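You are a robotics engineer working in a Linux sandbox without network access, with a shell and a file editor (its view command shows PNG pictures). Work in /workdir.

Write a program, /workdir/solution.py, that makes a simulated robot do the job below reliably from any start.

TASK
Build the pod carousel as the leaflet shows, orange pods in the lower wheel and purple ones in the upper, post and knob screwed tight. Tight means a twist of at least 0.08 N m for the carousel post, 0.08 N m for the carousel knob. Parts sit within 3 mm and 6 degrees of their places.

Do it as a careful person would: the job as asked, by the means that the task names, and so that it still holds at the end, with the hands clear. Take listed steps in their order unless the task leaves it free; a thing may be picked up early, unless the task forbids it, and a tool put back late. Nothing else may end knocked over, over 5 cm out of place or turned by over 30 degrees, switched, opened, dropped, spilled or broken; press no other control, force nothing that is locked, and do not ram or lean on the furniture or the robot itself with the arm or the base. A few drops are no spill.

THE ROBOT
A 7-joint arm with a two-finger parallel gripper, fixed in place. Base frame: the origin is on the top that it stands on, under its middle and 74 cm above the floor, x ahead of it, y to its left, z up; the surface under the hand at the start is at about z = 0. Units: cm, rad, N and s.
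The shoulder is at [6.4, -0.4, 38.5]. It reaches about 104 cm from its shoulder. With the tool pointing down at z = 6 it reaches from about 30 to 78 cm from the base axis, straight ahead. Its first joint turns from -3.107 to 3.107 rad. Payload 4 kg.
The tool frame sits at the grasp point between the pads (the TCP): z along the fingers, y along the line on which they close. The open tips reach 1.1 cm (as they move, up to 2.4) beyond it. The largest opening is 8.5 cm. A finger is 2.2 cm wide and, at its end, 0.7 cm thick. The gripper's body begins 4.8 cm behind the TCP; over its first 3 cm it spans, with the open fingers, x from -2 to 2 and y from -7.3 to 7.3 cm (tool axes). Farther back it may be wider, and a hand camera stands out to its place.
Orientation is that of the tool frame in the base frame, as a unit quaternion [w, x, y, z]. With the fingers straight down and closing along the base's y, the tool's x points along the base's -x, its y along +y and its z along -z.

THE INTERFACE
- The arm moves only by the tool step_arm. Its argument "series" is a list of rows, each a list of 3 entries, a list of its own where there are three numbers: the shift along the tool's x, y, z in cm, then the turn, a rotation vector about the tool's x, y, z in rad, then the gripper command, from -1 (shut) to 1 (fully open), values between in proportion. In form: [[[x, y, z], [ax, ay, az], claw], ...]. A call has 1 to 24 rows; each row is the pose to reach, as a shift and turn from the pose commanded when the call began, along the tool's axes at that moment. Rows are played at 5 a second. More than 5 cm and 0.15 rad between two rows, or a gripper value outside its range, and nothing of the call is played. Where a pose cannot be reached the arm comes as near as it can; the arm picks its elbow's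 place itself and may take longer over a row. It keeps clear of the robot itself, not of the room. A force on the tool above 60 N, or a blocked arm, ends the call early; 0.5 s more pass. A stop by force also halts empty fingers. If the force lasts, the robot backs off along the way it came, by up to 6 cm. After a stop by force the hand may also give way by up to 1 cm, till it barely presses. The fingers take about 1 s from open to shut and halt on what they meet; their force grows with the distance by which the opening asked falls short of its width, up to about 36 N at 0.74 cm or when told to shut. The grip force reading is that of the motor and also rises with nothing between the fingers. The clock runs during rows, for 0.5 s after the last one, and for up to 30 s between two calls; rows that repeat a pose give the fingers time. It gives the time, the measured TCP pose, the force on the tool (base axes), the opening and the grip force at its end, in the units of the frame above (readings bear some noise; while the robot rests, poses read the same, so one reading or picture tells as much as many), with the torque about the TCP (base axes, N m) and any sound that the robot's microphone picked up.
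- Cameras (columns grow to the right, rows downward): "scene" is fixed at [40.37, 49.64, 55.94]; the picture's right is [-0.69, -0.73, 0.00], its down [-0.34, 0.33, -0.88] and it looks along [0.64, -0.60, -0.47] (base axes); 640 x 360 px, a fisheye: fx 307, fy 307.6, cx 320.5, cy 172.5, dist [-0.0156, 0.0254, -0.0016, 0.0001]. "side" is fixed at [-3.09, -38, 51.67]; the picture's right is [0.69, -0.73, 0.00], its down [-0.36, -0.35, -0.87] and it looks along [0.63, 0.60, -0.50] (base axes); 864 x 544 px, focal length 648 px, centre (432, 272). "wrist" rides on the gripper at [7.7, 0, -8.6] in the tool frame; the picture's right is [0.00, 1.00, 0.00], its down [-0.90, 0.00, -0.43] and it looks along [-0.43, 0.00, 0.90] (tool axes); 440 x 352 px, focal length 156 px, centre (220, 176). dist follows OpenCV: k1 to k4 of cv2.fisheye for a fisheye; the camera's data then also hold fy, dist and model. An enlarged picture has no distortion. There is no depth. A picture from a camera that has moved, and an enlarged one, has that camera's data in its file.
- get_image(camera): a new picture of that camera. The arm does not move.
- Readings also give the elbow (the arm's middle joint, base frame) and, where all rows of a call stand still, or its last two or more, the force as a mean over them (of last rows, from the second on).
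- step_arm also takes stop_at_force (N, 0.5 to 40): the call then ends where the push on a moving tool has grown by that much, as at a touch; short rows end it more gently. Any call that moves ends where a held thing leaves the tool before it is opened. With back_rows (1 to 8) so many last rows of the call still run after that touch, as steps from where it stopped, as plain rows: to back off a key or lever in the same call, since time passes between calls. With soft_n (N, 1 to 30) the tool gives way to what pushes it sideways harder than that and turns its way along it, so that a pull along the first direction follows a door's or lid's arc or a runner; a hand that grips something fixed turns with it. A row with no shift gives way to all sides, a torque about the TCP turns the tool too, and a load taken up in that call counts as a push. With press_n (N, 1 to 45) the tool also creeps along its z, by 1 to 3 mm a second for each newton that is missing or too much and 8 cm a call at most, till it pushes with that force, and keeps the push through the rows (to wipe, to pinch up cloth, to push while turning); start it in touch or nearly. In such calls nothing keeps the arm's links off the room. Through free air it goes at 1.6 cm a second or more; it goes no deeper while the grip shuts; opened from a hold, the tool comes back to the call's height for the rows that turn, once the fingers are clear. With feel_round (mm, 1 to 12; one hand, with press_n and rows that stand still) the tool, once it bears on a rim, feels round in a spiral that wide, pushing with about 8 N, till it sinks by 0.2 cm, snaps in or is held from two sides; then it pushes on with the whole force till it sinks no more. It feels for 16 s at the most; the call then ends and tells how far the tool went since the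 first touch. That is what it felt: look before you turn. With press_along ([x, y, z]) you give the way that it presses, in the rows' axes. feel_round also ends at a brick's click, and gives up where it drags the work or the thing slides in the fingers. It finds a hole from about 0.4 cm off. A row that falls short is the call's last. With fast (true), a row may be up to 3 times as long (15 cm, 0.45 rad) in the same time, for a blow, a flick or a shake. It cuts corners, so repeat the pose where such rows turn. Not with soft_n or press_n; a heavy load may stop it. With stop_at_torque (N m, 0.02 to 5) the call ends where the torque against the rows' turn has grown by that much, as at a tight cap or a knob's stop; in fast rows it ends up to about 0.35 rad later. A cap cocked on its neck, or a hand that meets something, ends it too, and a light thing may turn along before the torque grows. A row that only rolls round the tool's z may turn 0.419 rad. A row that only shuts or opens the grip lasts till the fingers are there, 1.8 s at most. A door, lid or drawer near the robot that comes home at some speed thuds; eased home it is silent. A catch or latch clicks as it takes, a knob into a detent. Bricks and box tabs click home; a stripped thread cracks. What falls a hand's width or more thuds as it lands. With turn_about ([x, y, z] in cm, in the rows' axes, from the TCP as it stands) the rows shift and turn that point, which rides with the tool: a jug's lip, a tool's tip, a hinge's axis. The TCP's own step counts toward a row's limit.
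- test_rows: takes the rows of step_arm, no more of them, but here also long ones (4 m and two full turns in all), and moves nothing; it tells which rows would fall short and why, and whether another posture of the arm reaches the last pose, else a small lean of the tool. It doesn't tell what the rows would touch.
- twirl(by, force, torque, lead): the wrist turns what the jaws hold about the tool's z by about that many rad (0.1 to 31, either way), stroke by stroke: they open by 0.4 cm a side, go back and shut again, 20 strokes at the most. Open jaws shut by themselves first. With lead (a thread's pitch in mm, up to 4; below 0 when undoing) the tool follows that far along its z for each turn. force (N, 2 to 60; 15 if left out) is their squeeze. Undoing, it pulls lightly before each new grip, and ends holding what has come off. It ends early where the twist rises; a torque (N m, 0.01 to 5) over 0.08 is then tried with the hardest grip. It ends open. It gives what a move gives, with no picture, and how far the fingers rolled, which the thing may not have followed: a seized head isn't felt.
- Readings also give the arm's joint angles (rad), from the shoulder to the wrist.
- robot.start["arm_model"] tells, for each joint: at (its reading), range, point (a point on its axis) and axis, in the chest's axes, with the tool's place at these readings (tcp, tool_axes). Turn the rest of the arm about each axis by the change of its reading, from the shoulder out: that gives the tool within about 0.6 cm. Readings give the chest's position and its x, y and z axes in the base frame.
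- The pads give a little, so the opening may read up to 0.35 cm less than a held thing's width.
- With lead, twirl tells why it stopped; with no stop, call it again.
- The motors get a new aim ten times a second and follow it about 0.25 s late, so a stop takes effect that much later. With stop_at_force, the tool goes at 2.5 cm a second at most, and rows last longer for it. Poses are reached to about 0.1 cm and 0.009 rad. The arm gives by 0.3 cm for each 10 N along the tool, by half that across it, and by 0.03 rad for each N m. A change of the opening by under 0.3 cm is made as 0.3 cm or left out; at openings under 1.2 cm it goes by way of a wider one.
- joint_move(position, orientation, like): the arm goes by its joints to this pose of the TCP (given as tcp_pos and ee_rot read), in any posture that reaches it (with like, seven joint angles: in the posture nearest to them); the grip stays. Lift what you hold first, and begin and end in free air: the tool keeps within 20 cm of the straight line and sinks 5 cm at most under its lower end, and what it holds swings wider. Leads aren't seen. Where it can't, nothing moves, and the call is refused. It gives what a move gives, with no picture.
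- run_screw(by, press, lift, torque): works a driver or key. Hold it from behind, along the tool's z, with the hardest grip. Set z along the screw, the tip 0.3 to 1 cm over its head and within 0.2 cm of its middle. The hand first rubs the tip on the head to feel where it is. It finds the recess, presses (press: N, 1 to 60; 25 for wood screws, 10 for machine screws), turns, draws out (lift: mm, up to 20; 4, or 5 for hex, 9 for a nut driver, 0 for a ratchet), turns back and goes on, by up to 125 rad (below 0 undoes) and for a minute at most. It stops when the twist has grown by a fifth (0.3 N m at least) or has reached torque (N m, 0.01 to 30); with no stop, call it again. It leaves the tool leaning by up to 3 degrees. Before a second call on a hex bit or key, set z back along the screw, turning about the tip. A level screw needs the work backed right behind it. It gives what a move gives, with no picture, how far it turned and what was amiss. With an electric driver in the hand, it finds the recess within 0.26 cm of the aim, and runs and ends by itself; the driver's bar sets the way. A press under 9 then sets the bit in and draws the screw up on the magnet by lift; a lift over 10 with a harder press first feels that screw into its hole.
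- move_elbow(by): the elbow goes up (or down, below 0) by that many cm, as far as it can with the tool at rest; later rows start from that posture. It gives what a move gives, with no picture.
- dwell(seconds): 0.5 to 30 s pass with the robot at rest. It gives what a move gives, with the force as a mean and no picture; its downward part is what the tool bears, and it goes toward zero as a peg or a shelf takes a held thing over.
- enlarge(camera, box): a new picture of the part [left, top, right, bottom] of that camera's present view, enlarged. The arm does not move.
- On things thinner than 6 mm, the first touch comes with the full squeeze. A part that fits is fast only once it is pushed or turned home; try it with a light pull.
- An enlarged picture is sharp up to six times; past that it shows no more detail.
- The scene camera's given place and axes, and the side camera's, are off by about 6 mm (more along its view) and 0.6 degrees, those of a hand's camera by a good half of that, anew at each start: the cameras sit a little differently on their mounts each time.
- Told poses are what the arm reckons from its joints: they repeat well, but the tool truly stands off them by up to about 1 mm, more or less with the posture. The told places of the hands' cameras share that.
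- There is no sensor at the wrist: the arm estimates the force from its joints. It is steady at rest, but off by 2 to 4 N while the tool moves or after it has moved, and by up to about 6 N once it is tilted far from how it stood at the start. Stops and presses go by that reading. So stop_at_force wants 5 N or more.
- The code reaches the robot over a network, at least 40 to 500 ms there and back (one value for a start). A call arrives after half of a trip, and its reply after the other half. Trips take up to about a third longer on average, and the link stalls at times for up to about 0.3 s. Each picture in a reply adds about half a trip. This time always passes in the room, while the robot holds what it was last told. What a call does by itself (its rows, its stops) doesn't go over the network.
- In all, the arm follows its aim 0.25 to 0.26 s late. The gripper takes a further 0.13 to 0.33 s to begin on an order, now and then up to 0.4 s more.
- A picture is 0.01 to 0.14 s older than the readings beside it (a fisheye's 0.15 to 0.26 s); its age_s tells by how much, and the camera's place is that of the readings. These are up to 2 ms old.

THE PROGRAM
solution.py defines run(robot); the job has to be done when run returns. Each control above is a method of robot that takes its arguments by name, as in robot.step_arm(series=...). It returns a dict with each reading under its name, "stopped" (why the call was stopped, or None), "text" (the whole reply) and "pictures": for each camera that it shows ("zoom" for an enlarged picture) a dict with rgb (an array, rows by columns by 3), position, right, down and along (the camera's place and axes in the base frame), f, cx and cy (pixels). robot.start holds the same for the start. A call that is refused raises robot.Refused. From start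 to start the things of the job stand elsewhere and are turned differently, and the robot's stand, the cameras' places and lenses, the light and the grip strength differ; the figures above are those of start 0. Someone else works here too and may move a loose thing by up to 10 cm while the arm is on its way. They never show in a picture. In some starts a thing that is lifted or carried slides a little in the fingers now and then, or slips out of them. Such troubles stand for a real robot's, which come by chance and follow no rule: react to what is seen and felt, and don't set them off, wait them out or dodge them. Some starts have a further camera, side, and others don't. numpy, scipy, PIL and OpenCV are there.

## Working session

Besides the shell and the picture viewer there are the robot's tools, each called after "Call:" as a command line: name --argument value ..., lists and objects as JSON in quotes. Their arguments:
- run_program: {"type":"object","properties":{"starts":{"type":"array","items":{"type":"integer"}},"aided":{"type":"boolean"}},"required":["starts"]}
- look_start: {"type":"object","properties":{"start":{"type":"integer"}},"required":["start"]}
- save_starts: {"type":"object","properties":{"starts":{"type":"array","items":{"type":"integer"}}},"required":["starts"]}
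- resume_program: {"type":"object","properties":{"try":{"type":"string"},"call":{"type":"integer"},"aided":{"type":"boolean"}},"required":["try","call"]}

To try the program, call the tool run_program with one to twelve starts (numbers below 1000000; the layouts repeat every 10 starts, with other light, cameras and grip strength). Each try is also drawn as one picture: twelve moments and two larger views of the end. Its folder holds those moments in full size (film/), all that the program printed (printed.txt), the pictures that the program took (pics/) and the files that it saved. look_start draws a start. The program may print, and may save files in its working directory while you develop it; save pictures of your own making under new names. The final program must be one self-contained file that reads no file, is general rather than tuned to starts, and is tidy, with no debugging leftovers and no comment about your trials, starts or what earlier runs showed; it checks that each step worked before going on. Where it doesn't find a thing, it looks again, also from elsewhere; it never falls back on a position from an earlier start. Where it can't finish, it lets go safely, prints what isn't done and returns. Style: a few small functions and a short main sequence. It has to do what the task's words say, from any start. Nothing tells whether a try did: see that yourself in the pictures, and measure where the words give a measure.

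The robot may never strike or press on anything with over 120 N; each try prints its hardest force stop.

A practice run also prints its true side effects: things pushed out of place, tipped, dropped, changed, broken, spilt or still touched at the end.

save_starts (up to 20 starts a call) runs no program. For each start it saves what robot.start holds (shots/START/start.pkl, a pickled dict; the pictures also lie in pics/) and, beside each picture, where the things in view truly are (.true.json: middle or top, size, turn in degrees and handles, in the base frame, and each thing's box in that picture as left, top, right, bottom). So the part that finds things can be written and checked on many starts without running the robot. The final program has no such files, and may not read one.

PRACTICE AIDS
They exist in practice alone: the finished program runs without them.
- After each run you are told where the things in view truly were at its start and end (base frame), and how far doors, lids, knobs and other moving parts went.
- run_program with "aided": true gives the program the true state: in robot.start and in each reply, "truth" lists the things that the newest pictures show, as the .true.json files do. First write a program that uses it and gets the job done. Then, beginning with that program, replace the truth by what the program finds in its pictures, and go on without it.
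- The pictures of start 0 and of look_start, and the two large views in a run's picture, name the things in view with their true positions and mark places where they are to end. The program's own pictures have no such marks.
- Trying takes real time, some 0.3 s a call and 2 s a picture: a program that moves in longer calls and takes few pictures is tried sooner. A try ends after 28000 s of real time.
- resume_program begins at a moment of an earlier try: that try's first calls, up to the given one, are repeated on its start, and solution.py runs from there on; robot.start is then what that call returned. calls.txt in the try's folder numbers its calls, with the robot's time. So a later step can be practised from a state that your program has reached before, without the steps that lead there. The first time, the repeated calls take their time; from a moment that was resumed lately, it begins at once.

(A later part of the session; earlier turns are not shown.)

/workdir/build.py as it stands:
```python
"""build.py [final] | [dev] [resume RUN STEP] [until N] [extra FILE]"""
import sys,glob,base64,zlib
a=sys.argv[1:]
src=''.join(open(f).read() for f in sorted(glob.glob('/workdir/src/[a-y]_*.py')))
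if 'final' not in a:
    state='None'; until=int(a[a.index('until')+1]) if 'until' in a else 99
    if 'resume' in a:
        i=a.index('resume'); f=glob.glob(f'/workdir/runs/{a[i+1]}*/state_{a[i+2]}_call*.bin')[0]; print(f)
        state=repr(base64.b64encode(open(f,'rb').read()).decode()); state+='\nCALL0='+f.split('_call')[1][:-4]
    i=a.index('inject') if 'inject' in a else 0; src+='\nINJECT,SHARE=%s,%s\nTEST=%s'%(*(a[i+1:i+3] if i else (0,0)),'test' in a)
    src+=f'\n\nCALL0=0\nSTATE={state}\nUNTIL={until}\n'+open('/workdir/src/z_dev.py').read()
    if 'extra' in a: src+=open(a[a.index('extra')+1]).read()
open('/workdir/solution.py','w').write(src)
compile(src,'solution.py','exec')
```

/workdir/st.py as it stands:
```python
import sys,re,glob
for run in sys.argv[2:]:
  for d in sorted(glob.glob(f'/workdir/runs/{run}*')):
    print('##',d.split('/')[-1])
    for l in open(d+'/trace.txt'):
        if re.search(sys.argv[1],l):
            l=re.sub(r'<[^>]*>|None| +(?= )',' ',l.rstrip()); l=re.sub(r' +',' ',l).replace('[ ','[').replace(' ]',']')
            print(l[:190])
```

View /workdir/tmp/a.png

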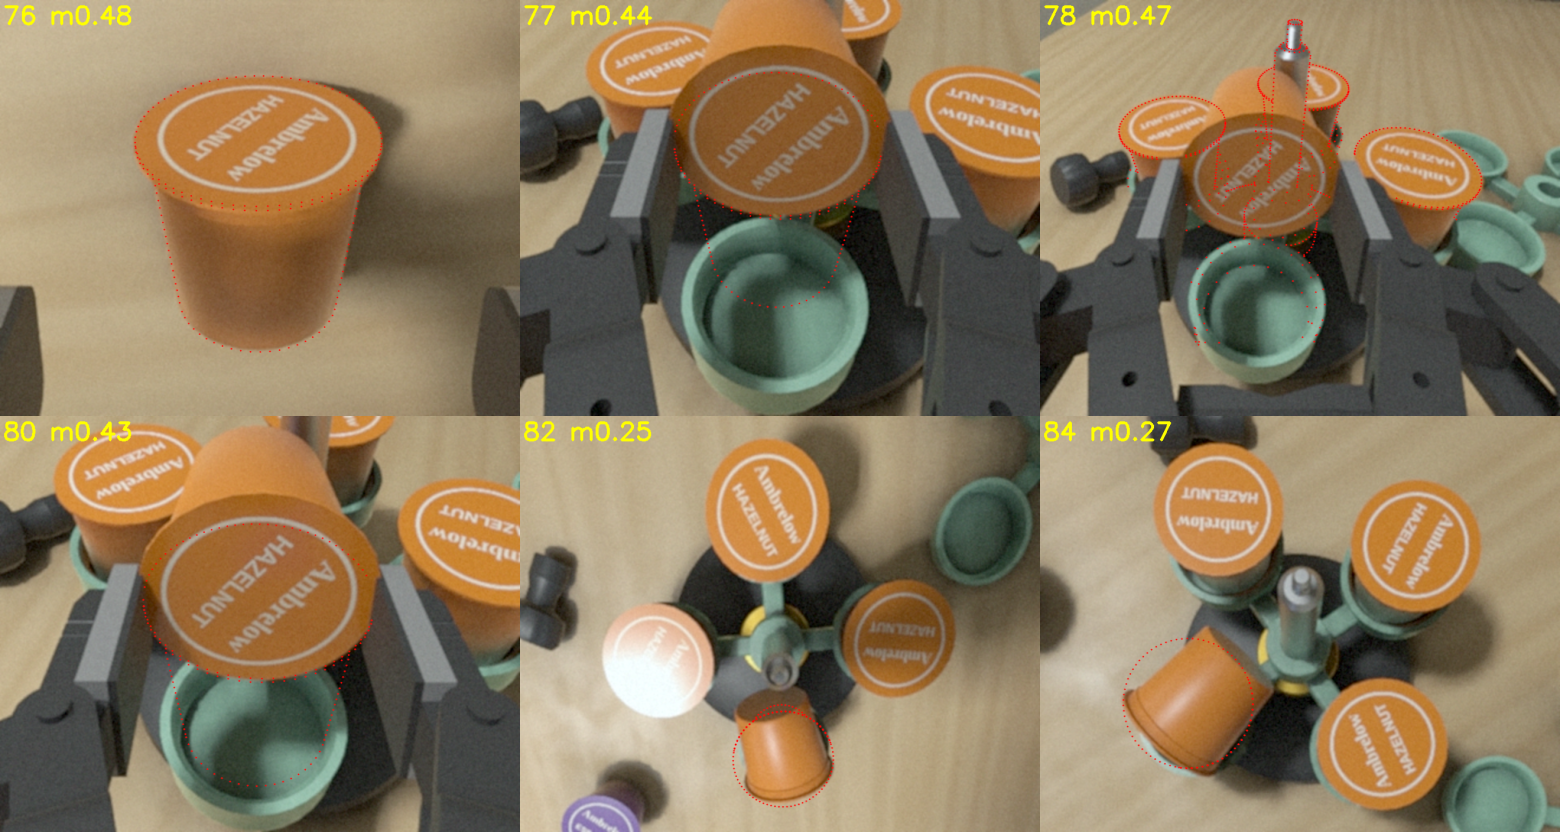

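```bash
cd /workdir && export OMP_NUM_THREADS=1; awk '$1>=270 && $1<=400' runs/020_start105/trace.txt | grep -v "\. joint\|^[0-9]* [0-9]* *[a-z_]* *$\|shows.* 0\.[5-9]" | cut -c1-200 | head -200
```

```text
270 631    REFUSED joint_move [ -4.24 -51.76  11.88] [-1.48  1.34  0.    0.75  0.5   1.74 -2.54] [-0.95  1.33  0.03  0.8   0.88  1.28  1.08] it found no way ther
273 645    . step_  p [ -4.26 -51.78   5.31] F [-1.4 -0.8 -1.9] o 4.66 g 17.7 
273 645   = bring ([ -2.95 -53.05   1.79] yaw135 lean98, False) 
274 645   = check_hold None pic79 m0.60 hold [-0.33 -0.    0.8 ] axis [ 0.77 -0.    0.64] err[-0.12 -0.02  0.14] tilt 82/82
274 645   = bring ([ -2.95 -53.05   1.79] yaw135 lean98, True) 
274 645   lower [ -2.95 -53.05   1.79] yaw135 lean98 -1.00 7
275 648    . step_ stop_at_force=7 p [ -4.24 -51.8    3.47] F [-0.6  0.5 -0.7] o 4.66 g 18.0 
276 650    TRUTH hazelnut coffee pod [-4.3, -51.6, 2.1] tilt 82 nearest known [25.2, -40.9, 2.2]
276 650    . step_ stop_at_force=6 p [ -4.17 -51.8    2.95] F [-0.7  0.7  0.3] o 4.66 g 17.7 stopped in row 8: the force on the tool changed by as much as was asked; the commanded pose now lies on the
276 650   = lower 0.18 
276 650   release 7.00
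277 652    . step_  p [ -4.25 -51.79   2.93] F [-0.5  0.1 -0.7] o 5.55 g 0.1 
278 653    TRUTH hazelnut coffee pod [-4.7, -51.9, 2.1] tilt 82 nearest known [-4.3, -51.6, 2.1]
278 653    . step_  p [ -4.21 -51.77   9.91] F [ 0.9 -0.8 -0.1] o 5.55 g 0.1 
278 653  ======== advance 4 orange pod cpu 64
278 653  approach orange pod None
278 653   search orange pod
278 653   = search <orange pod [ 33.63 -54.2    2.21] m0.66> 
278 653   plan_grasp <orange pod [ 33.63 -54.2    2.21] m0.66> 6
278 653   = plan_grasp [ 33.63 -54.2    4.74] yaw-118 lean0 o6.4 
279 656   . step_  p [ -4.21 -51.72  19.92] F [-0.1  0.3 -1.3] o 5.55 g 0.1 
281 662   . step_  p [ 33.64 -54.29  11.69] F [ 0.4 -0.7 -0.3] o 5.55 g 0.0 
282 664   . step_  p [ 33.61 -54.24  11.66] F [ 0.3 -0.5 -0.4] o 6.36 g 0.0 
282 664   confirm <orange pod [ 33.63 -54.2    2.21] m0.66>
284 664   = confirm <orange pod [ 33.74 -54.18   2.21] m0.67> pic81 m0.67 err[ 0.04 -0.08  0.01] tilt 0/0
284 664   plan_grasp <orange pod [ 33.74 -54.18   2.21] m0.67> 6
284 664   = plan_grasp [ 33.74 -54.18   4.74] yaw-118 lean0 o6.4 
284 664  = approach (<orange pod [ 33.74 -54.18   2.21] m0.67>, [ 33.74 -54.18   4.74] yaw-118 lean0 o6.4) 
284 664  take <orange pod [ 33.74 -54.18   2.21] m0.67> [ 33.74 -54.18   4.74] yaw-118 lean0 o6.4
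285 668   . step_ stop_at_force=7 p [ 33.73 -54.22   8.64] F [-0.4 -0.8  0.5] o 6.36 g 0.1 
286 671   . step_ stop_at_force=7 p [ 33.74 -54.2    4.58] F [-0.7 -1.  -0.3] o 6.36 g 0.1 
287 672   . step_  p [ 33.73 -54.16   4.66] F [-1.  -0.9  0.1] o 4.81 g 17.8 
288 673   . step_  p [ 33.71 -54.15   7.12] F [ 0.7 -1.3 -1.4] o 4.81 g 17.8 
289 676    . step_  p [ 33.7  -54.2   13.81] F [-0.1 -0.4 -0.5] o 4.81 g 18.0 
291 678    . step_  p [ 21.35 -49.94  12.18] F [ 1.9 -0.8 -0.6] o 4.77 g 17.4 
291 678   = bring ([ 21.36 -49.94   4.8 ] yaw-135 lean-180, False) 
292 678   = check_hold None pic82 m0.42 hold [0.   0.   2.57] axis [ 0.  0. -1.] err[-0.16 -0.04 -0.17] tilt 0/3
293 678   = carousel_in_place True pic83 m0.46 [ 16.05 -51.35] err[ 0.05 -0.15  0.  ] tilt 0/0 err[ 0.05 -0.05  0.05] tilt 0/0 yaw 15/15
293 678   = bring ([ 21.36 -49.94   4.8 ] yaw-135 lean-180, True) 
293 678   insert [ 21.36 -49.94   4.8 ] yaw-135 lean-180 [0. 0. 0.]
294 681    . step_  p [ 21.41 -49.95  11.13] F [ 0.   0.7 -0.9] o 4.77 g 17.3 
294 681    lower [ 21.36 -49.94   4.8 ] yaw-135 lean-180 0.10 7
295 683     . step_ stop_at_force=7 p [ 21.39 -49.93  10.09] F [0.9 0.3 0.3] o 4.77 g 17.6 
296 684     . step_ stop_at_force=6 p [ 21.41 -49.96   9.45] F [ 0.3 -0.9 -0.3] o 4.77 g 17.5 
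296 684    = lower -0.01 
296 684   = insert True 
296 684   release 5
297 686    . step_  p [ 21.41 -49.94   9.49] F [ 0.6 -1.4 -0.1] o 5.59 g 0.1 
298 687    . step_  p [ 21.38 -49.88  14.5 ] F [ 0.1 -0.9 -0.8] o 5.59 g 0.0 
298 687   locate_carousel ()
300 689   = locate_carousel  pic84 m0.52 [ 16.06 -51.39] err[ 0.06 -0.19  0.  ] tilt 0/0 err[ 0.06 -0.09  0.05] tilt 0/0 yaw 13/14
300 689  ======== advance 5 orange pod cpu 69
300 689  approach orange pod None
300 689   search orange pod
300 689   = search <orange pod [ 50.33 -62.12   2.21] m0.62> 
300 689   plan_grasp <orange pod [ 50.33 -62.12   2.21] m0.62> 6
300 689   = plan_grasp [ 49.79 -62.02   2.64] yaw169 lean-30 o6.2 
302 695   . step_  p [ 49.8  -62.02   9.51] F [ 0.1 -1.  -2. ] o 6.22 g 0.1 
302 695   confirm <orange pod [ 50.33 -62.12   2.21] m0.62>
304 695   = confirm <orange pod [ 50.34 -62.14   2.21] m0.57> pic86 m0.57 err[ 0.04 -0.14  0.01] tilt 180/180
304 695   plan_grasp <orange pod [ 50.34 -62.14   2.21] m0.57> 6
304 695   = plan_grasp [ 49.81 -62.03   2.64] yaw168 lean-30 o6.2 
304 695  = approach (<orange pod [ 50.34 -62.14   2.21] m0.57>, [ 49.81 -62.03   2.64] yaw168 lean-30 o6.2) 
304 695  take <orange pod [ 50.34 -62.14   2.21] m0.57> [ 49.81 -62.03   2.64] yaw168 lean-30 o6.2
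305 699   . step_ stop_at_force=7 p [ 49.83 -62.03   6.48] F [-0.2  0.  -0.8] o 6.22 g 0.1 
306 702   . step_ stop_at_force=7 p [ 49.8  -62.     2.48] F [ 2.2 -0.3 -0.2] o 6.22 g 0.1 
307 703   . step_  p [ 49.82 -61.98   2.45] F [ 1.7 -0.1 -0.3] o 4.74 g 17.4 
308 704   . step_  p [ 49.78 -62.02   4.95] F [ 1.6 -0.7 -1.6] o 4.74 g 18.0 
309 707    . step_  p [ 49.77 -62.03  17.83] F [ 0.2 -0.1 -0.6] o 4.74 g 18.0 
310 708    TRUTH hazelnut coffee pod [44.4, -56.7, 2.1] tilt 82 nearest known [42.0, -57.8, 2.2]
310 708   !! bring Retry the orange pod left the fingers
310 708  !! set_aside Retry the orange pod left the fingers
310 708  PRINT Trying again: the orange pod left the fingers
310 708  ======== advance 5 orange pod cpu 72
310 708  look_after <orange pod [ 50.24 -58.37  14.71] m0.00>
310 708   look_round [ 50.24 -58.37   0.  ]
313 711  ======== advance 5 orange pod cpu 74
313 711  approach orange pod None
313 711   search orange pod
313 711   = search <orange pod [ 44.98 -56.91   2.21] m0.48> 
313 711   plan_grasp <orange pod [ 44.98 -56.91   2.21] m0.48> 6
313 711   = plan_grasp [ 44.46 -57.06   2.64] yaw-164 lean-30 o6.2 
315 719   . step_  p [ 44.51 -57.09   9.44] F [ 0.9 -0.6 -1.1] o 6.25 g 0.1 
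315 719   confirm <orange pod [ 44.98 -56.91   2.21] m0.48>
317 719   = confirm None pic90 m0.22 
317 719   examine <orange pod [ 44.98 -56.91   2.21] m0.48> ()
318 724    confirm <orange pod [ 44.98 -56.91   2.21] m0.48>
320 724    = confirm None pic92 m0.18 
321 728    confirm <orange pod [ 44.98 -56.91   2.21] m0.48>
323 728    = confirm <orange pod [ 44.46 -56.74   2.1 ] m0.62> pic94 m0.62 err[ 0.06 -0.14  0.  ] tilt 82/82
323 728   = examine <orange pod [ 44.46 -56.74   2.1 ] m0.62> 
323 728   plan_grasp <orange pod [ 44.46 -56.74   2.1 ] m0.62> 24
323 728   = plan_grasp [ 43.05 -56.29   3.35] yaw162 lean0 o6.4 
325 736   . step_  p [ 43.02 -56.3   10.25] F [-0.1  0.6  1.1] o 6.51 g 0.0 
325 736   confirm <orange pod [ 44.46 -56.74   2.1 ] m0.62>
327 736   = confirm <orange pod [ 44.39 -56.73   2.1 ] m0.56> pic96 m0.56 err[-0.01 -0.13  0.  ] tilt 82/82
327 736   plan_grasp <orange pod [ 44.39 -56.73   2.1 ] m0.56> 24
327 736   = plan_grasp [ 42.98 -56.27   3.35] yaw161 lean0 o6.4 
327 736  = approach (<orange pod [ 44.39 -56.73   2.1 ] m0.56>, [ 42.98 -56.27   3.35] yaw161 lean0 o6.4) 
327 736  take <orange pod [ 44.39 -56.73   2.1 ] m0.56> [ 42.98 -56.27   3.35] yaw161 lean0 o6.4
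328 741   . step_ stop_at_force=7 p [ 42.99 -56.3    7.24] F [ 0.1 -0.5  0.2] o 6.51 g 0.0 
329 743   . step_ stop_at_force=7 p [ 42.92 -56.29   3.22] F [ 1.1 -1.7  0.2] o 6.51 g 0.0 
330 745   . step_  p [ 42.91 -56.32   3.28] F [ 1.1 -1.7  0.6] o 4.85 g 17.8 
331 746   . step_  p [ 42.88 -56.23   5.76] F [ 0.5 -0.1 -0.6] o 4.85 g 17.7 
332 748    . step_  p [ 42.92 -56.28  23.94] F [ 0.8 -1.1 -0.9] o 4.85 g 18.2 
337 762    . step_  p [  9.97 -51.98  11.41] F [ 0.2 -0.6 -3.5] o 4.85 g 17.4 
337 762   = bring ([ 10.72 -52.68   4.8 ] yaw-46 lean180, False) 
338 762   = check_hold None pic97 m0.67 hold [-1.53 -0.    1.3 ] axis [ 0.99 -0.   -0.14] err[ 0.01 -0.05  0.13] tilt 0/1
339 762   = carousel_in_place True pic98 m0.53 [ 16.06 -51.39] err[ 0.06 -0.19  0.  ] tilt 0/0 err[ 0.06 -0.09  0.05] tilt 0/0 yaw 13/14
339 762   = bring ([ 10.72 -52.68   4.8 ] yaw-46 lean180, True) 
339 762   insert [ 10.72 -52.68   4.8 ] yaw-46 lean180 [0. 0. 0.]
340 765    . step_  p [  9.97 -51.98  10.34] F [ 0.2 -0.3 -3.6] o 4.85 g 18.3 
340 765    lower [ 10.72 -52.68   4.8 ] yaw-46 lean180 0.10 7
341 767     . step_ stop_at_force=7 p [  9.97 -51.99   9.28] F [-0.2 -0.1 -2. ] o 4.85 g 17.8 
342 768     . step_ stop_at_force=6 p [  9.95 -52.     8.74] F [-0.1 -0.3 -3.2] o 4.85 g 17.7 
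342 768    = lower 0.15 
342 768   = insert True 
342 768   release 5
343 770    . step_  p [  9.96 -51.99   8.73] F [-0.1 -0.4 -3.1] o 5.59 g 0.1 
344 771    . step_  p [  9.95 -51.91  13.71] F [ 0.  -0.9 -3.5] o 5.59 g 0.1 
344 771   locate_carousel ()
345 773    . step_  p [  9.95 -51.95  21.98] F [ 1.2 -1.5 -3.5] o 5.59 g 0.1 
349 782   = locate_carousel  pic99 m0.54 [ 16.05 -51.39] err[ 0.05 -0.19  0.  ] tilt 0/0 err[ 0.05 -0.09  0.05] tilt 0/0 yaw 14/14
349 782  ======== advance 6 orange pod cpu 85
349 782  approach orange pod None
349 782   search orange pod
349 782   = search <orange pod [ 25.16 -41.04   2.21] m0.68> 
349 782   plan_grasp <orange pod [ 25.16 -41.04   2.21] m0.68> 6
349 782   = plan_grasp [ 25.25 -41.2    4.73] yaw-59 lean-10 o6.4 
351 787   . step_  p [ 25.25 -41.2   11.6 ] F [ 0.1 -0.5 -0.3] o 6.4 g 0.1 
351 787   confirm <orange pod [ 25.16 -41.04   2.21] m0.68>
353 787   = confirm <orange pod [ 25.23 -40.98   2.21] m0.71> pic101 m0.71 err[ 0.03 -0.08  0.01] tilt 0/0
353 787   plan_grasp <orange pod [ 25.23 -40.98   2.21] m0.71> 6
353 787   = plan_grasp [ 25.32 -41.14   4.73] yaw-59 lean-10 o6.4 
353 787  = approach (<orange pod [ 25.23 -40.98   2.21] m0.71>, [ 25.32 -41.14   4.73] yaw-59 lean-10 o6.4) 
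353 787  take <orange pod [ 25.23 -40.98   2.21] m0.71> [ 25.32 -41.14   4.73] yaw-59 lean-10 o6.4
354 791   . step_ stop_at_force=7 p [ 25.27 -41.21   8.62] F [ 0.3 -1.2 -0.4] o 6.4 g 0.0 
355 793   . step_ stop_at_force=7 p [ 25.28 -41.19   4.62] F [-0.4 -0.1  0.4] o 6.4 g 0.0 
356 795   . step_  p [ 25.27 -41.19   4.61] F [-0.5 -0.1  0.9] o 4.81 g 18.0 
357 796   . step_  p [ 25.25 -41.17   7.11] F [-0.6  0.  -0.9] o 4.81 g 18.2 
358 798    . step_  p [ 25.27 -41.16  15.87] F [ 0.7 -0.1  0.8] o 4.81 g 17.9 
360 802    . step_  p [ 14.94 -46.21  12.2 ] F [0.4 0.6 0.5] o 4.81 g 18.3 
360 802   = bring ([ 14.75 -46.04   4.8 ] yaw-61 lean180, False) 
361 802   = check_hold None pic102 m0.43 hold [ 0.24 -0.    2.51] axis [-0.17 -0.   -0.98] err[ 0.04 -0.13  0.  ] tilt 0/0
362 802   = carousel_in_place True pic103 m0.55 [ 16.05 -51.39] err[ 0.05 -0.19  0.  ] tilt 0/0 err[ 0.05 -0.09  0.05] tilt 0/0 yaw 14/14
362 802   = bring ([ 14.75 -46.04   4.8 ] yaw-61 lean180, True) 
362 802   insert [ 14.75 -46.04   4.8 ] yaw-61 lean180 [0. 0. 0.]
363 804    . step_  p [ 14.89 -46.16  11.16] F [-0.5  0.2  0.1] o 4.81 g 17.9 
363 804    lower [ 14.75 -46.04   4.8 ] yaw-61 lean180 0.10 7
364 807     . step_ stop_at_force=7 p [ 14.91 -46.21  10.15] F [ 0.2 -0.1  0.6] o 4.81 g 18.1 
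365 808     . step_ stop_at_force=6 p [ 14.83 -46.24   9.5 ] F [ 0.  -0.8  0. ] o 4.81 g 18.2 
365 808    = lower 0.09 
365 808   = insert True 
365 808   release 5
366 810    . step_  p [ 14.82 -46.24   9.52] F [ 0.  -0.7  0.2] o 5.62 g 0.0 
367 811    . step_  p [ 14.85 -46.17  14.6 ] F [ 0.1 -1.8  0. ] o 5.62 g 0.0 
367 811   locate_carousel ()
369 812   = locate_carousel  pic104 m0.54 [ 16.08 -51.38] err[ 0.08 -0.18  0.  ] tilt 0/0 err[ 0.08 -0.08  0.05] tilt 0/0 yaw 14/14
369 812  ======== advance 7 orange pod cpu 88
369 812  approach orange pod None
369 812   search orange pod
369 812   = search <orange pod [ -4.5 -51.5   2.1] m0.50> 
369 812   plan_grasp <orange pod [ -4.5 -51.5   2.1] m0.50> 6
369 812   = plan_grasp [ -6.02 -49.98   3.11] yaw135 lean-40 o6.4 
372 821   . step_  p [ -6.05 -49.96  10.01] F [ 1.9 -1.5 -0.9] o 6.44 g 0.0 
372 821   confirm <orange pod [ -4.5 -51.5   2.1] m0.50>
374 821   = confirm <orange pod [ -4.76 -51.91   2.1 ] m0.68> pic106 m0.68 err[-0.06 -0.01  0.  ] tilt 82/82
374 821   plan_grasp <orange pod [ -4.76 -51.91   2.1 ] m0.68> 6
374 821   = plan_grasp [ -6.3  -50.41   3.11] yaw135 lean-40 o6.4 
374 821  = approach (<orange pod [ -4.76 -51.91   2.1 ] m0.68>, [ -6.3  -50.41   3.11] yaw135 lean-40 o6.4) 
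374 821  take <orange pod [ -4.76 -51.91   2.1 ] m0.68> [ -6.3  -50.41   3.11] yaw135 lean-40 o6.4
375 824   . step_ stop_at_force=7 p [ -6.29 -50.38   6.93] F [ 1.3 -1.  -0.5] o 6.44 g 0.2 
376 826   . step_ stop_at_force=7 p [ -6.32 -50.41   3.01] F [ 0.9  0.1 -0.3] o 6.44 g 0.1 
377 828   . step_  p [ -6.34 -50.4    3.  ] F [ 0.9  0.2 -0.1] o 4.85 g 19.0 
378 829   . step_  p [ -6.29 -50.42   5.49] F [ 0.8 -1.7 -1.7] o 4.85 g 19.4 
379 831    . step_  p [ -6.33 -50.35  21.94] F [ 1.4  0.6 -1.4] o 4.88 g 17.5 
384 842    . step_  p [ 18.09 -56.77  12.04] F [ 0.9 -0.8 -0.4] o 4.88 g 18.2 
384 842   = bring ([ 17.37 -56.72   4.8 ] yaw178 lean-180, False) 
385 842   = check_hold None pic107 m0.40 hold [-1.01  0.    2.18] axis [ 0.67 -0.   -0.74] err[ 2.49 -0.15 -0.34] tilt 0/52
386 842   = carousel_in_place True pic108 m0.53 [ 16.08 -51.38] err[ 0.08 -0.18  0.  ] tilt 0/0 err[ 0.08 -0.08  0.05] tilt 0/0 yaw 14/14
386 842   = bring ([ 17.37 -56.72   4.8 ] yaw178 lean-180, True) 
386 842   insert [ 17.37 -56.72   4.8 ] yaw178 lean-180 [0. 0. 0.]
387 844    . step_  p [ 18.11 -56.82  10.98] F [ 0.3 -0.2 -0.4] o 4.88 g 17.7 
387 844    lower [ 17.37 -56.72   4.8 ] yaw178 lean-180 0.10 7
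388 846     . step_ stop_at_force=7 p [ 18.06 -56.79   9.96] F [ 0.3 -0.6  1. ] o 4.88 g 17.7 
389 848     . step_ stop_at_force=6 p [ 18.06 -56.76   9.49] F [-0.2 -1.2  3.9] o 4.88 g 17.7 
389 848    = lower 0.30 
389 848   = insert True 
389 848   release 5
390 849    . step_  p [ 18.06 -56.78   9.29] F [ 0.5 -1.1  0.3] o 5.62 g 0.1 
391 850    . step_  p [ 18.12 -56.7   14.24] F [-0.5 -0.7 -0.8] o 5.62 g 0.1 
391 850   locate_carousel ()
392 851    . step_  p [ 18.11 -56.74  17.9 ] F [-0.7 -1.  -1.6] o 5.62 g 0.1 
394 854   = locate_carousel  pic109 m0.51 [ 16.02 -51.32] err[ 0.02 -0.12  0.  ] tilt 0/0 err[ 0.02 -0.12  0.05] tilt 0/0 yaw 14/15
394 854   shows orange pod 0.31 err[ 1.09 -0.05 -0.69] tilt 0/106
394 854   locate_carousel ([ 18.87 -53.72  32.68])
396 857   = locate_carousel  pic110 m0.47 [ 15.99 -51.31] err[-0.01 -0.11  0.  ] tilt 0/0 err[-0.01 -0.11  0.05] tilt 0/0 yaw 14/15
396 857   shows orange pod 0.24 err[ 1.07 -0.04 -0.69] tilt 0/106
396 857   locate_carousel ([ 18.87 -53.72  32.68], [ 13.78 -49.44  32.8 ])
398 862   = locate_carousel  pic111 m0.48 [ 16.01 -51.31] err[ 0.01 -0.11  0.  ] tilt 0/0 err[ 0.01 -0.11  0.05] tilt 0/0 yaw 15/15
```

```bash
cd /workdir && python build.py final && wc -l solution.py && tail -5 solution.py
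```

```text
1565 solution.py
    try:
        build(arm)
    except GiveUp as trouble:
        print(f'Not finished: {trouble}. Not mounted:', ', '.join(shape.name for shape in still_to_do(arm.room.stack)))
    stand_clear(arm)
```

Call:
run_program --starts '[110]'

```text
start 110: the program ran to its end; ended at 1212 s after 505 calls; force stops 0; side effects: none; picture: runs/021_start110/film.png
truly, at the start (base frame, cm): carousel foot middle [52.9, 17.2, 1.4], turned -134.0 degrees; brass bearing middle [62.6, 43.4, 0.6], turned 23.0 degrees; spacer sleeve middle [55.5, -16.4, 2.2], turned 103.0 degrees; pod wheel middle [74.3, 18.4, 1.2], turned -90.0 degrees; hazelnut coffee pod middle [86.8, 36.0, 2.2], turned 4.0 degrees; hazelnut coffee pod middle [74.7, 50.1, 2.2], turned 119.0 degrees; hazelnut coffee pod middle [67.1, 37.2, 2.2], turned -85.0 degrees; hazelnut coffee pod middle [50.5, 35.8, 2.2], turned 111.0 degrees; pod wheel middle [58.0, 2.1, 1.2], turned -90.0 degrees; espresso coffee pod middle [35.3, 1.3, 2.2], turned -113.0 degrees; espresso coffee pod middle [48.5, -12.1, 2.2], turned -151.0 degrees; espresso coffee pod middle [25.0, 25.5, 2.2], turned -85.0 degrees; espresso coffee pod middle [30.3, -9.3, 2.2], turned 129.0 degrees; carousel post middle [35.7, 19.5, 1.1], turned -82.0 degrees; carousel knob middle [61.6, 27.5, 1.5], turned -74.0 degrees; carousel leaflet middle [79.6, -3.2, 13.3], turned -135.0 degrees
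truly, at the end (base frame, cm): carousel foot middle [52.8, 17.1, 1.4], turned -134.0 degrees; brass bearing middle [52.9, 17.1, 3.8], turned -22.0 degrees; spacer sleeve middle [52.8, 17.1, 9.0], turned 167.0 degrees; pod wheel middle [52.8, 17.1, 12.4], turned -79.0 degrees; hazelnut coffee pod middle [51.7, 22.5, 7.0], turned -76.0 degrees; hazelnut coffee pod middle [53.8, 11.8, 7.0], turned -177.0 degrees; hazelnut coffee pod middle [58.2, 18.1, 7.0], turned 21.0 degrees; hazelnut coffee pod middle [47.4, 16.0, 7.0], turned 104.0 degrees; pod wheel middle [52.8, 17.1, 5.6], turned 11.0 degrees; espresso coffee pod middle [51.9, 22.3, 13.8], turned -176.0 degrees; espresso coffee pod middle [53.8, 11.6, 13.8], turned -102.0 degrees; espresso coffee pod middle [47.3, 16.2, 13.8], turned -142.0 degrees; espresso coffee pod middle [58.2, 18.1, 13.8], turned 125.0 degrees; carousel post middle [52.8, 17.1, 8.4], turned -20.0 degrees; carousel knob middle [52.8, 17.1, 16.3], turned 96.0 degrees; carousel leaflet middle [79.6, -3.2, 13.3], turned -135.0 degrees
Trying again: the post left the fingers
Trying again: the orange pod left the fingers
Trying again: the wheel left the fingers
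Trying again: the arm was stopped on its way
Trying again: the purple pod left the fingers
```

```bash
cd /workdir; ls runs/021_start110; head -5 runs/021_start110/calls.txt; grep -n -i "stop[a-z]* \|block" runs/021_start110/calls.txt | grep -v stop_at_force | head -20; cat runs/021_start110/printed.txt
```

```text
calls.txt
film
film.png
pics
printed.txt
solution.py
1 1.0 s step_arm
2 2.9 s joint_move
3 4.8 s joint_move
4 4.9 s get_image
5 10.2 s joint_move
Trying again: the post left the fingers
Trying again: the orange pod left the fingers
Trying again: the wheel left the fingers
Trying again: the arm was stopped on its way
Trying again: the purple pod left the fingers
```

View /workdir/runs/021_start110/film.png

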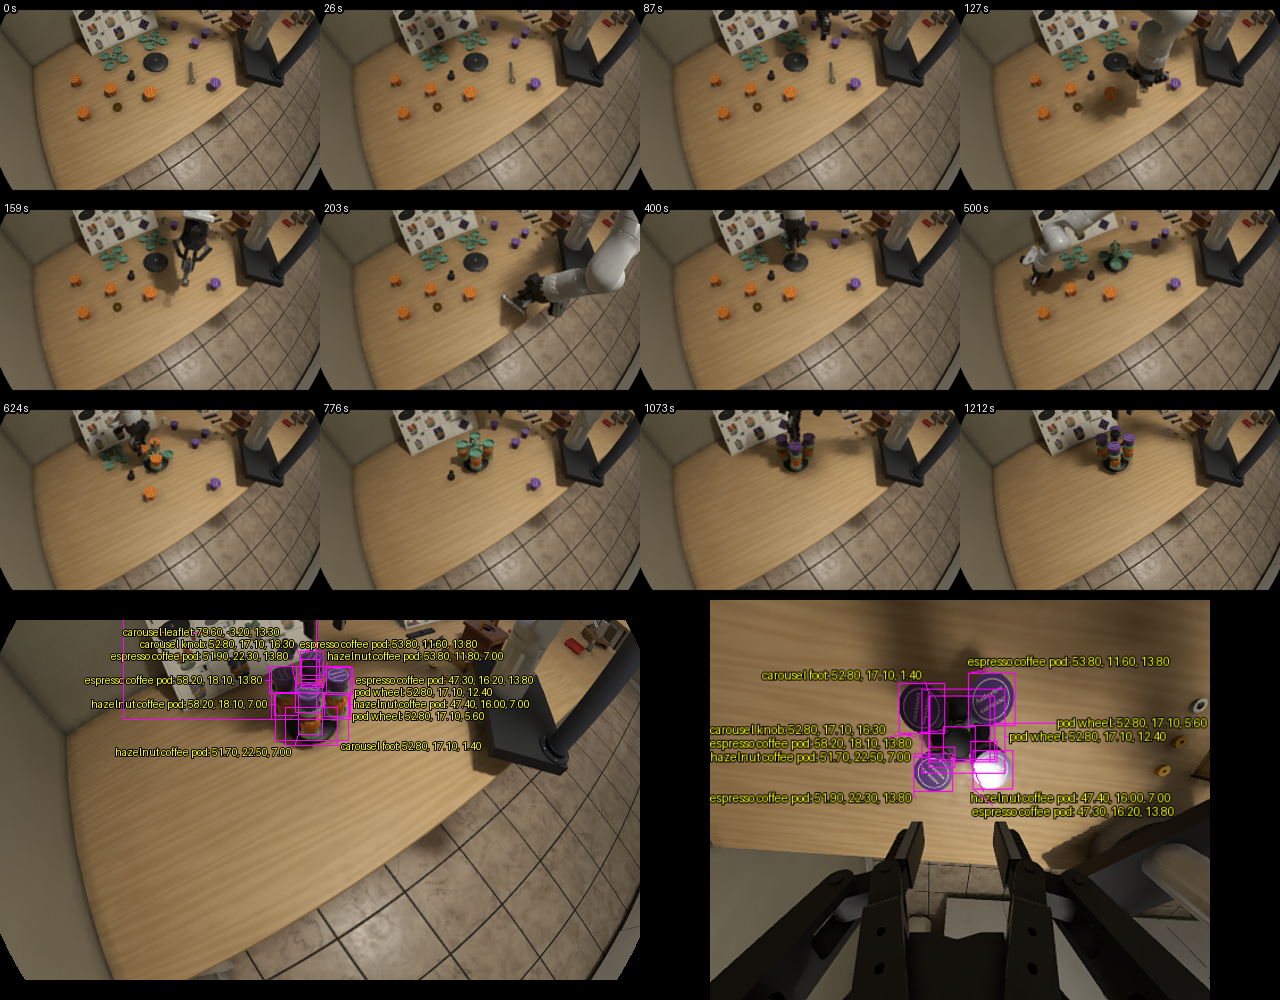

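```bash
cd /workdir; awk '$2>600 && $2<790' runs/021_start110/calls.txt | awk '{printf "%s:%s:%s  ", $1,$2,substr($4,1,5)}'; echo; ls runs/021_start110/pics | grep png | tr '\n' ' ' | cut -c1-3000; ls runs/021_start110/film
```

```text
249:601.1:step_  250:603.3:step_  251:609.0:step_  252:610.4:step_  253:611.3:step_  254:612.6:step_  255:619.3:joint  256:620.1:step_  257:620.1:enlar  258:621.2:enlar  259:622.2:step_  260:623.6:step_  261:625.0:step_  262:626.4:step_  263:627.3:step_  264:629.5:joint  265:629.5:enlar  266:632.1:joint  267:633.5:step_  268:633.6:get_i  269:634.1:enlar  270:636.3:step_  271:638.4:step_  272:644.2:step_  273:645.4:step_  274:646.1:step_  275:647.8:step_  276:649.8:joint  277:651.0:step_  278:651.0:enlar  279:652.3:enlar  280:653.3:step_  281:654.7:step_  282:656.3:step_  283:657.6:step_  284:658.6:step_  285:660.2:joint  286:660.2:enlar  287:666.1:joint  288:670.6:joint  289:671.4:step_  290:672.8:step_  291:672.8:get_i  292:674.2:enlar  293:676.4:step_  294:678.5:step_  295:680.1:step_  296:680.9:step_  297:682.1:step_  298:684.3:joint  299:685.3:step_  300:686.8:step_  301:688.2:joint  302:689.0:step_  303:689.0:enlar  304:689.8:enlar  305:690.8:step_  306:696.2:step_  307:697.1:step_  308:699.4:step_  309:700.8:step_  310:702.1:step_  311:703.8:joint  312:703.9:enlar  313:717.7:joint  314:719.1:step_  315:719.2:get_i  316:719.5:enlar  317:721.7:step_  318:723.9:step_  319:725.4:step_  320:726.6:step_  321:727.4:joint  322:729.3:joint  323:729.4:enlar  324:730.1:get_i  325:732.5:joint  326:735.0:step_  327:735.1:get_i  328:735.4:enlar  329:737.5:step_  330:739.6:step_  331:741.2:step_  332:742.1:step_  333:743.1:step_  334:744.9:joint  335:746.7:joint  336:748.1:step_  337:750.0:joint  338:750.8:step_  339:750.9:enlar  340:752.4:enlar  341:753.4:step_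  342:756.4:step_  343:758.6:step_  344:760.0:step_  345:760.9:step_  346:762.5:joint  347:762.6:enlar  348:765.8:joint  349:767.9:joint  350:769.4:step_  351:769.5:get_i  352:771.2:enlar  353:773.3:joint  354:773.3:get_i  355:776.5:enlar  356:778.9:step_  357:781.1:step_  358:782.5:step_  359:783.8:step_  360:784.6:step_  361:786.5:joint  362:787.9:step_  363:789.6:joint  
000_scene.png 000_side.png 000_wrist.png 004_wrist.png 007_wrist.png 010_wrist.png 013_wrist.png 015_zoom.png 018_zoom.png 019_zoom.png 021_zoom.png 022_zoom.png 025_zoom.png 026_zoom.png 028_zoom.png 029_zoom.png 032_zoom.png 033_zoom.png 036_zoom.png 038_zoom.png 041_zoom.png 045_zoom.png 049_zoom.png 051_zoom.png 054_zoom.png 057_zoom.png 062_wrist.png 063_zoom.png 073_zoom.png 085_wrist.png 086_zoom.png 099_zoom.png 100_wrist.png 102_zoom.png 103_wrist.png 107_wrist.png 108_zoom.png 110_wrist.png 111_zoom.png 114_wrist.png 115_zoom.png 119_wrist.png 120_zoom.png 132_zoom.png 143_wrist.png 144_zoom.png 153_zoom.png 154_zoom.png 165_zoom.png 169_wrist.png 170_zoom.png 181_zoom.png 182_zoom.png 190_zoom.png 195_wrist.png 196_zoom.png 205_zoom.png 206_zoom.png 216_zoom.png 220_wrist.png 221_zoom.png 231_zoom.png 232_wrist.png 235_wrist.png 236_zoom.png 246_zoom.png 247_zoom.png 254_zoom.png 257_wrist.png 258_zoom.png 269_zoom.png 270_zoom.png 278_zoom.png 283_wrist.png 284_zoom.png 293_zoom.png 294_zoom.png 302_zoom.png 305_wrist.png 306_zoom.png 315_zoom.png 316_zoom.png 324_zoom.png 329_wrist.png 330_zoom.png 341_zoom.png 342_zoom.png 351_zoom.png 354_wrist.png 355_zoom.png 362_zoom.png 363_wrist.png 367_wrist.png 368_zoom.png 379_zoom.png 380_zoom.png 387_zoom.png 391_wrist.png 392_zoom.png 394_wrist.png 395_zoom.png 406_zoom.png 407_zoom.png 414_zoom.png 418_wrist.png 419_zoom.png 429_zoom.png 430_wrist.png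 433_wrist.png 434_zoom.png 445_zoom.png 446_zoom.png 454_zoom.png 457_wrist.png 458_zoom.png 468_zoom.png 469_zoom.png 476_zoom.png 480_wrist.png 481_zoom.png 494_zoom.png 495_zoom.png 502_zoom.png 506_wrist.png 507_zoom.png 517_zoom.png 526_wrist.png 527_zoom.png 537_zoom.png 538_zoom.png 552_zoom.png 
00_0s.png
01_26s.png
02_87s.png
03_127s.png
04_159s.png
05_203s.png
06_400s.png
07_500s.png
08_624s.png
09_776s.png
10_1073s.png
11_1212s.png
```

```bash
cd /workdir && python st.py 'PRINT|INJECT|TRUTH|====' 020_start103 | awk '{k=$3 $4 $5 $6 $7 $8; if(k!=p) print; p=k}' | head -90
```

```text
45 85 ======== advance 1 post cpu 17
61 135 ======== advance 1 post cpu 21
85 279 ======== advance 2 bearing cpu 26
108 321 ======== advance 3 wheel cpu 29
116 340 INJECT drop 
119 344 PRINT Trying again: the wheel left the fingers
119 344 ======== advance 3 wheel cpu 31
122 347 ======== advance 3 wheel cpu 34
145 399 ======== advance 4 orange pod cpu 39
155 419 TRUTH hazelnut coffee pod [71.2, 25.7, 2.2] tilt 83 nearest known [72.9, 37.3, 2.2]
155 419 PRINT Trying again: the orange pod left the fingers
155 419 ======== advance 4 orange pod cpu 40
156 422 TRUTH hazelnut coffee pod [58.1, 26.2, 2.1] tilt 82 nearest known [71.2, 25.7, 2.2]
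158 422 ======== advance 4 orange pod cpu 41
160 432 TRUTH hazelnut coffee pod [89.0, 32.7, 2.2] tilt 0 nearest known [90.3, 27.7, 2.2]
177 468 INJECT drop 
180 472 TRUTH hazelnut coffee pod [91.6, 36.1, 2.1] tilt 82 nearest known [89.0, 32.7, 2.2]
180 472 PRINT Trying again: the orange pod left the fingers
180 472 ======== advance 4 orange pod cpu 45
203 508 ======== advance 5 orange pod cpu 50
212 529 INJECT drop 
215 535 TRUTH hazelnut coffee pod [39.6, 22.8, 2.2] tilt 180 nearest known [38.6, 29.1, 2.2]
215 535 PRINT Trying again: the orange pod left the fingers
215 535 ======== advance 5 orange pod cpu 53
242 582 TRUTH hazelnut coffee pod [46.6, 40.5, 2.1] tilt 82 nearest known [38.6, 29.1, 2.2]
244 585 ======== advance 5 orange pod cpu 61
257 609 INJECT drop 
260 614 TRUTH hazelnut coffee pod [59.4, 31.9, 2.1] tilt 82 nearest known [58.1, 26.2, 2.1]
260 614 TRUTH carousel knob [65.4, 47.0, 1.5] tilt 78 nearest known [61.1, 43.8, 1.5]
260 614 PRINT Trying again: the orange pod left the fingers
260 614 ======== advance 5 orange pod cpu 63
301 693 TRUTH hazelnut coffee pod [82.7, 35.9, 2.1] tilt 82 nearest known [80.9, 35.0, 2.2]
302 694 TRUTH hazelnut coffee pod [82.2, 36.2, 2.1] tilt 82 nearest known [82.7, 35.9, 2.1]
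303 696 ======== advance 5 orange pod cpu 73
321 736 TRUTH hazelnut coffee pod [49.5, 40.5, 2.1] tilt 82 nearest known [46.6, 40.5, 2.1]
323 739 ======== advance 5 orange pod cpu 82
335 760 INJECT drop 
338 766 TRUTH hazelnut coffee pod [-9.0, 28.8, -71.8] tilt 180 nearest known [38.6, 29.1, 2.2]
338 766 PRINT Trying again: the orange pod left the fingers
338 766 ======== advance 5 orange pod cpu 85
351 799 TRUTH hazelnut coffee pod [54.8, 39.4, 2.1] tilt 82 nearest known [49.5, 40.5, 2.1]
353 803 ======== advance 5 orange pod cpu 88
378 844 ======== advance 6 orange pod cpu 92
622 1428 PRINT Trying again: the arm found no way
622 1428 ======== advance 6 orange pod cpu 224
712 1626 PRINT Trying again: the arm found no way
712 1626 ======== advance 6 orange pod cpu 269
833 1873 PRINT Trying again: the arm found no way
833 1873 ======== advance 6 orange pod cpu 318
932 2087 PRINT Trying again: the arm found no way
932 2087 ======== advance 6 orange pod cpu 357
992 2193 PRINT Trying again: the arm found no way
992 2193 ======== advance 6 orange pod cpu 375
1088 2418 PRINT Trying again: the arm found no way
1088 2418 ======== advance 6 orange pod cpu 426
1188 2636 PRINT Trying again: the arm found no way
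1188 2636 ======== advance 6 orange pod cpu 464
1307 2850 PRINT Trying again: the arm found no way
1307 2850 ======== advance 6 orange pod cpu 505
1399 3074 PRINT Trying again: the arm found no way
1399 3074 ======== advance 6 orange pod cpu 554
1521 3305 PRINT Trying again: no orange pod was found
1521 3305 ======== advance 6 orange pod cpu 607
1646 3586 PRINT Trying again: the arm found no way
1646 3586 ======== advance 6 orange pod cpu 663
1738 3800 PRINT Trying again: the arm found no way
1738 3800 ======== advance 6 orange pod cpu 708
1834 4025 PRINT Trying again: the arm found no way
1834 4025 ======== advance 6 orange pod cpu 759
1907 4167 PRINT Trying again: the arm found no way
1907 4167 ======== advance 6 orange pod cpu 784
1970 4281 PRINT Trying again: the arm found no way
1970 4281 ======== advance 6 orange pod cpu 801
2040 4440 PRINT Trying again: the arm found no way
2040 4440 PRINT Not finished: the orange pod could not be mounted. Not mounted: orange pod, orange pod, sleeve, wheel, purple pod, purple pod, purple pod, purple pod, knob
2041 4442 PRINT calls 2041 pics 859 time 4441.9 cpu 827
```

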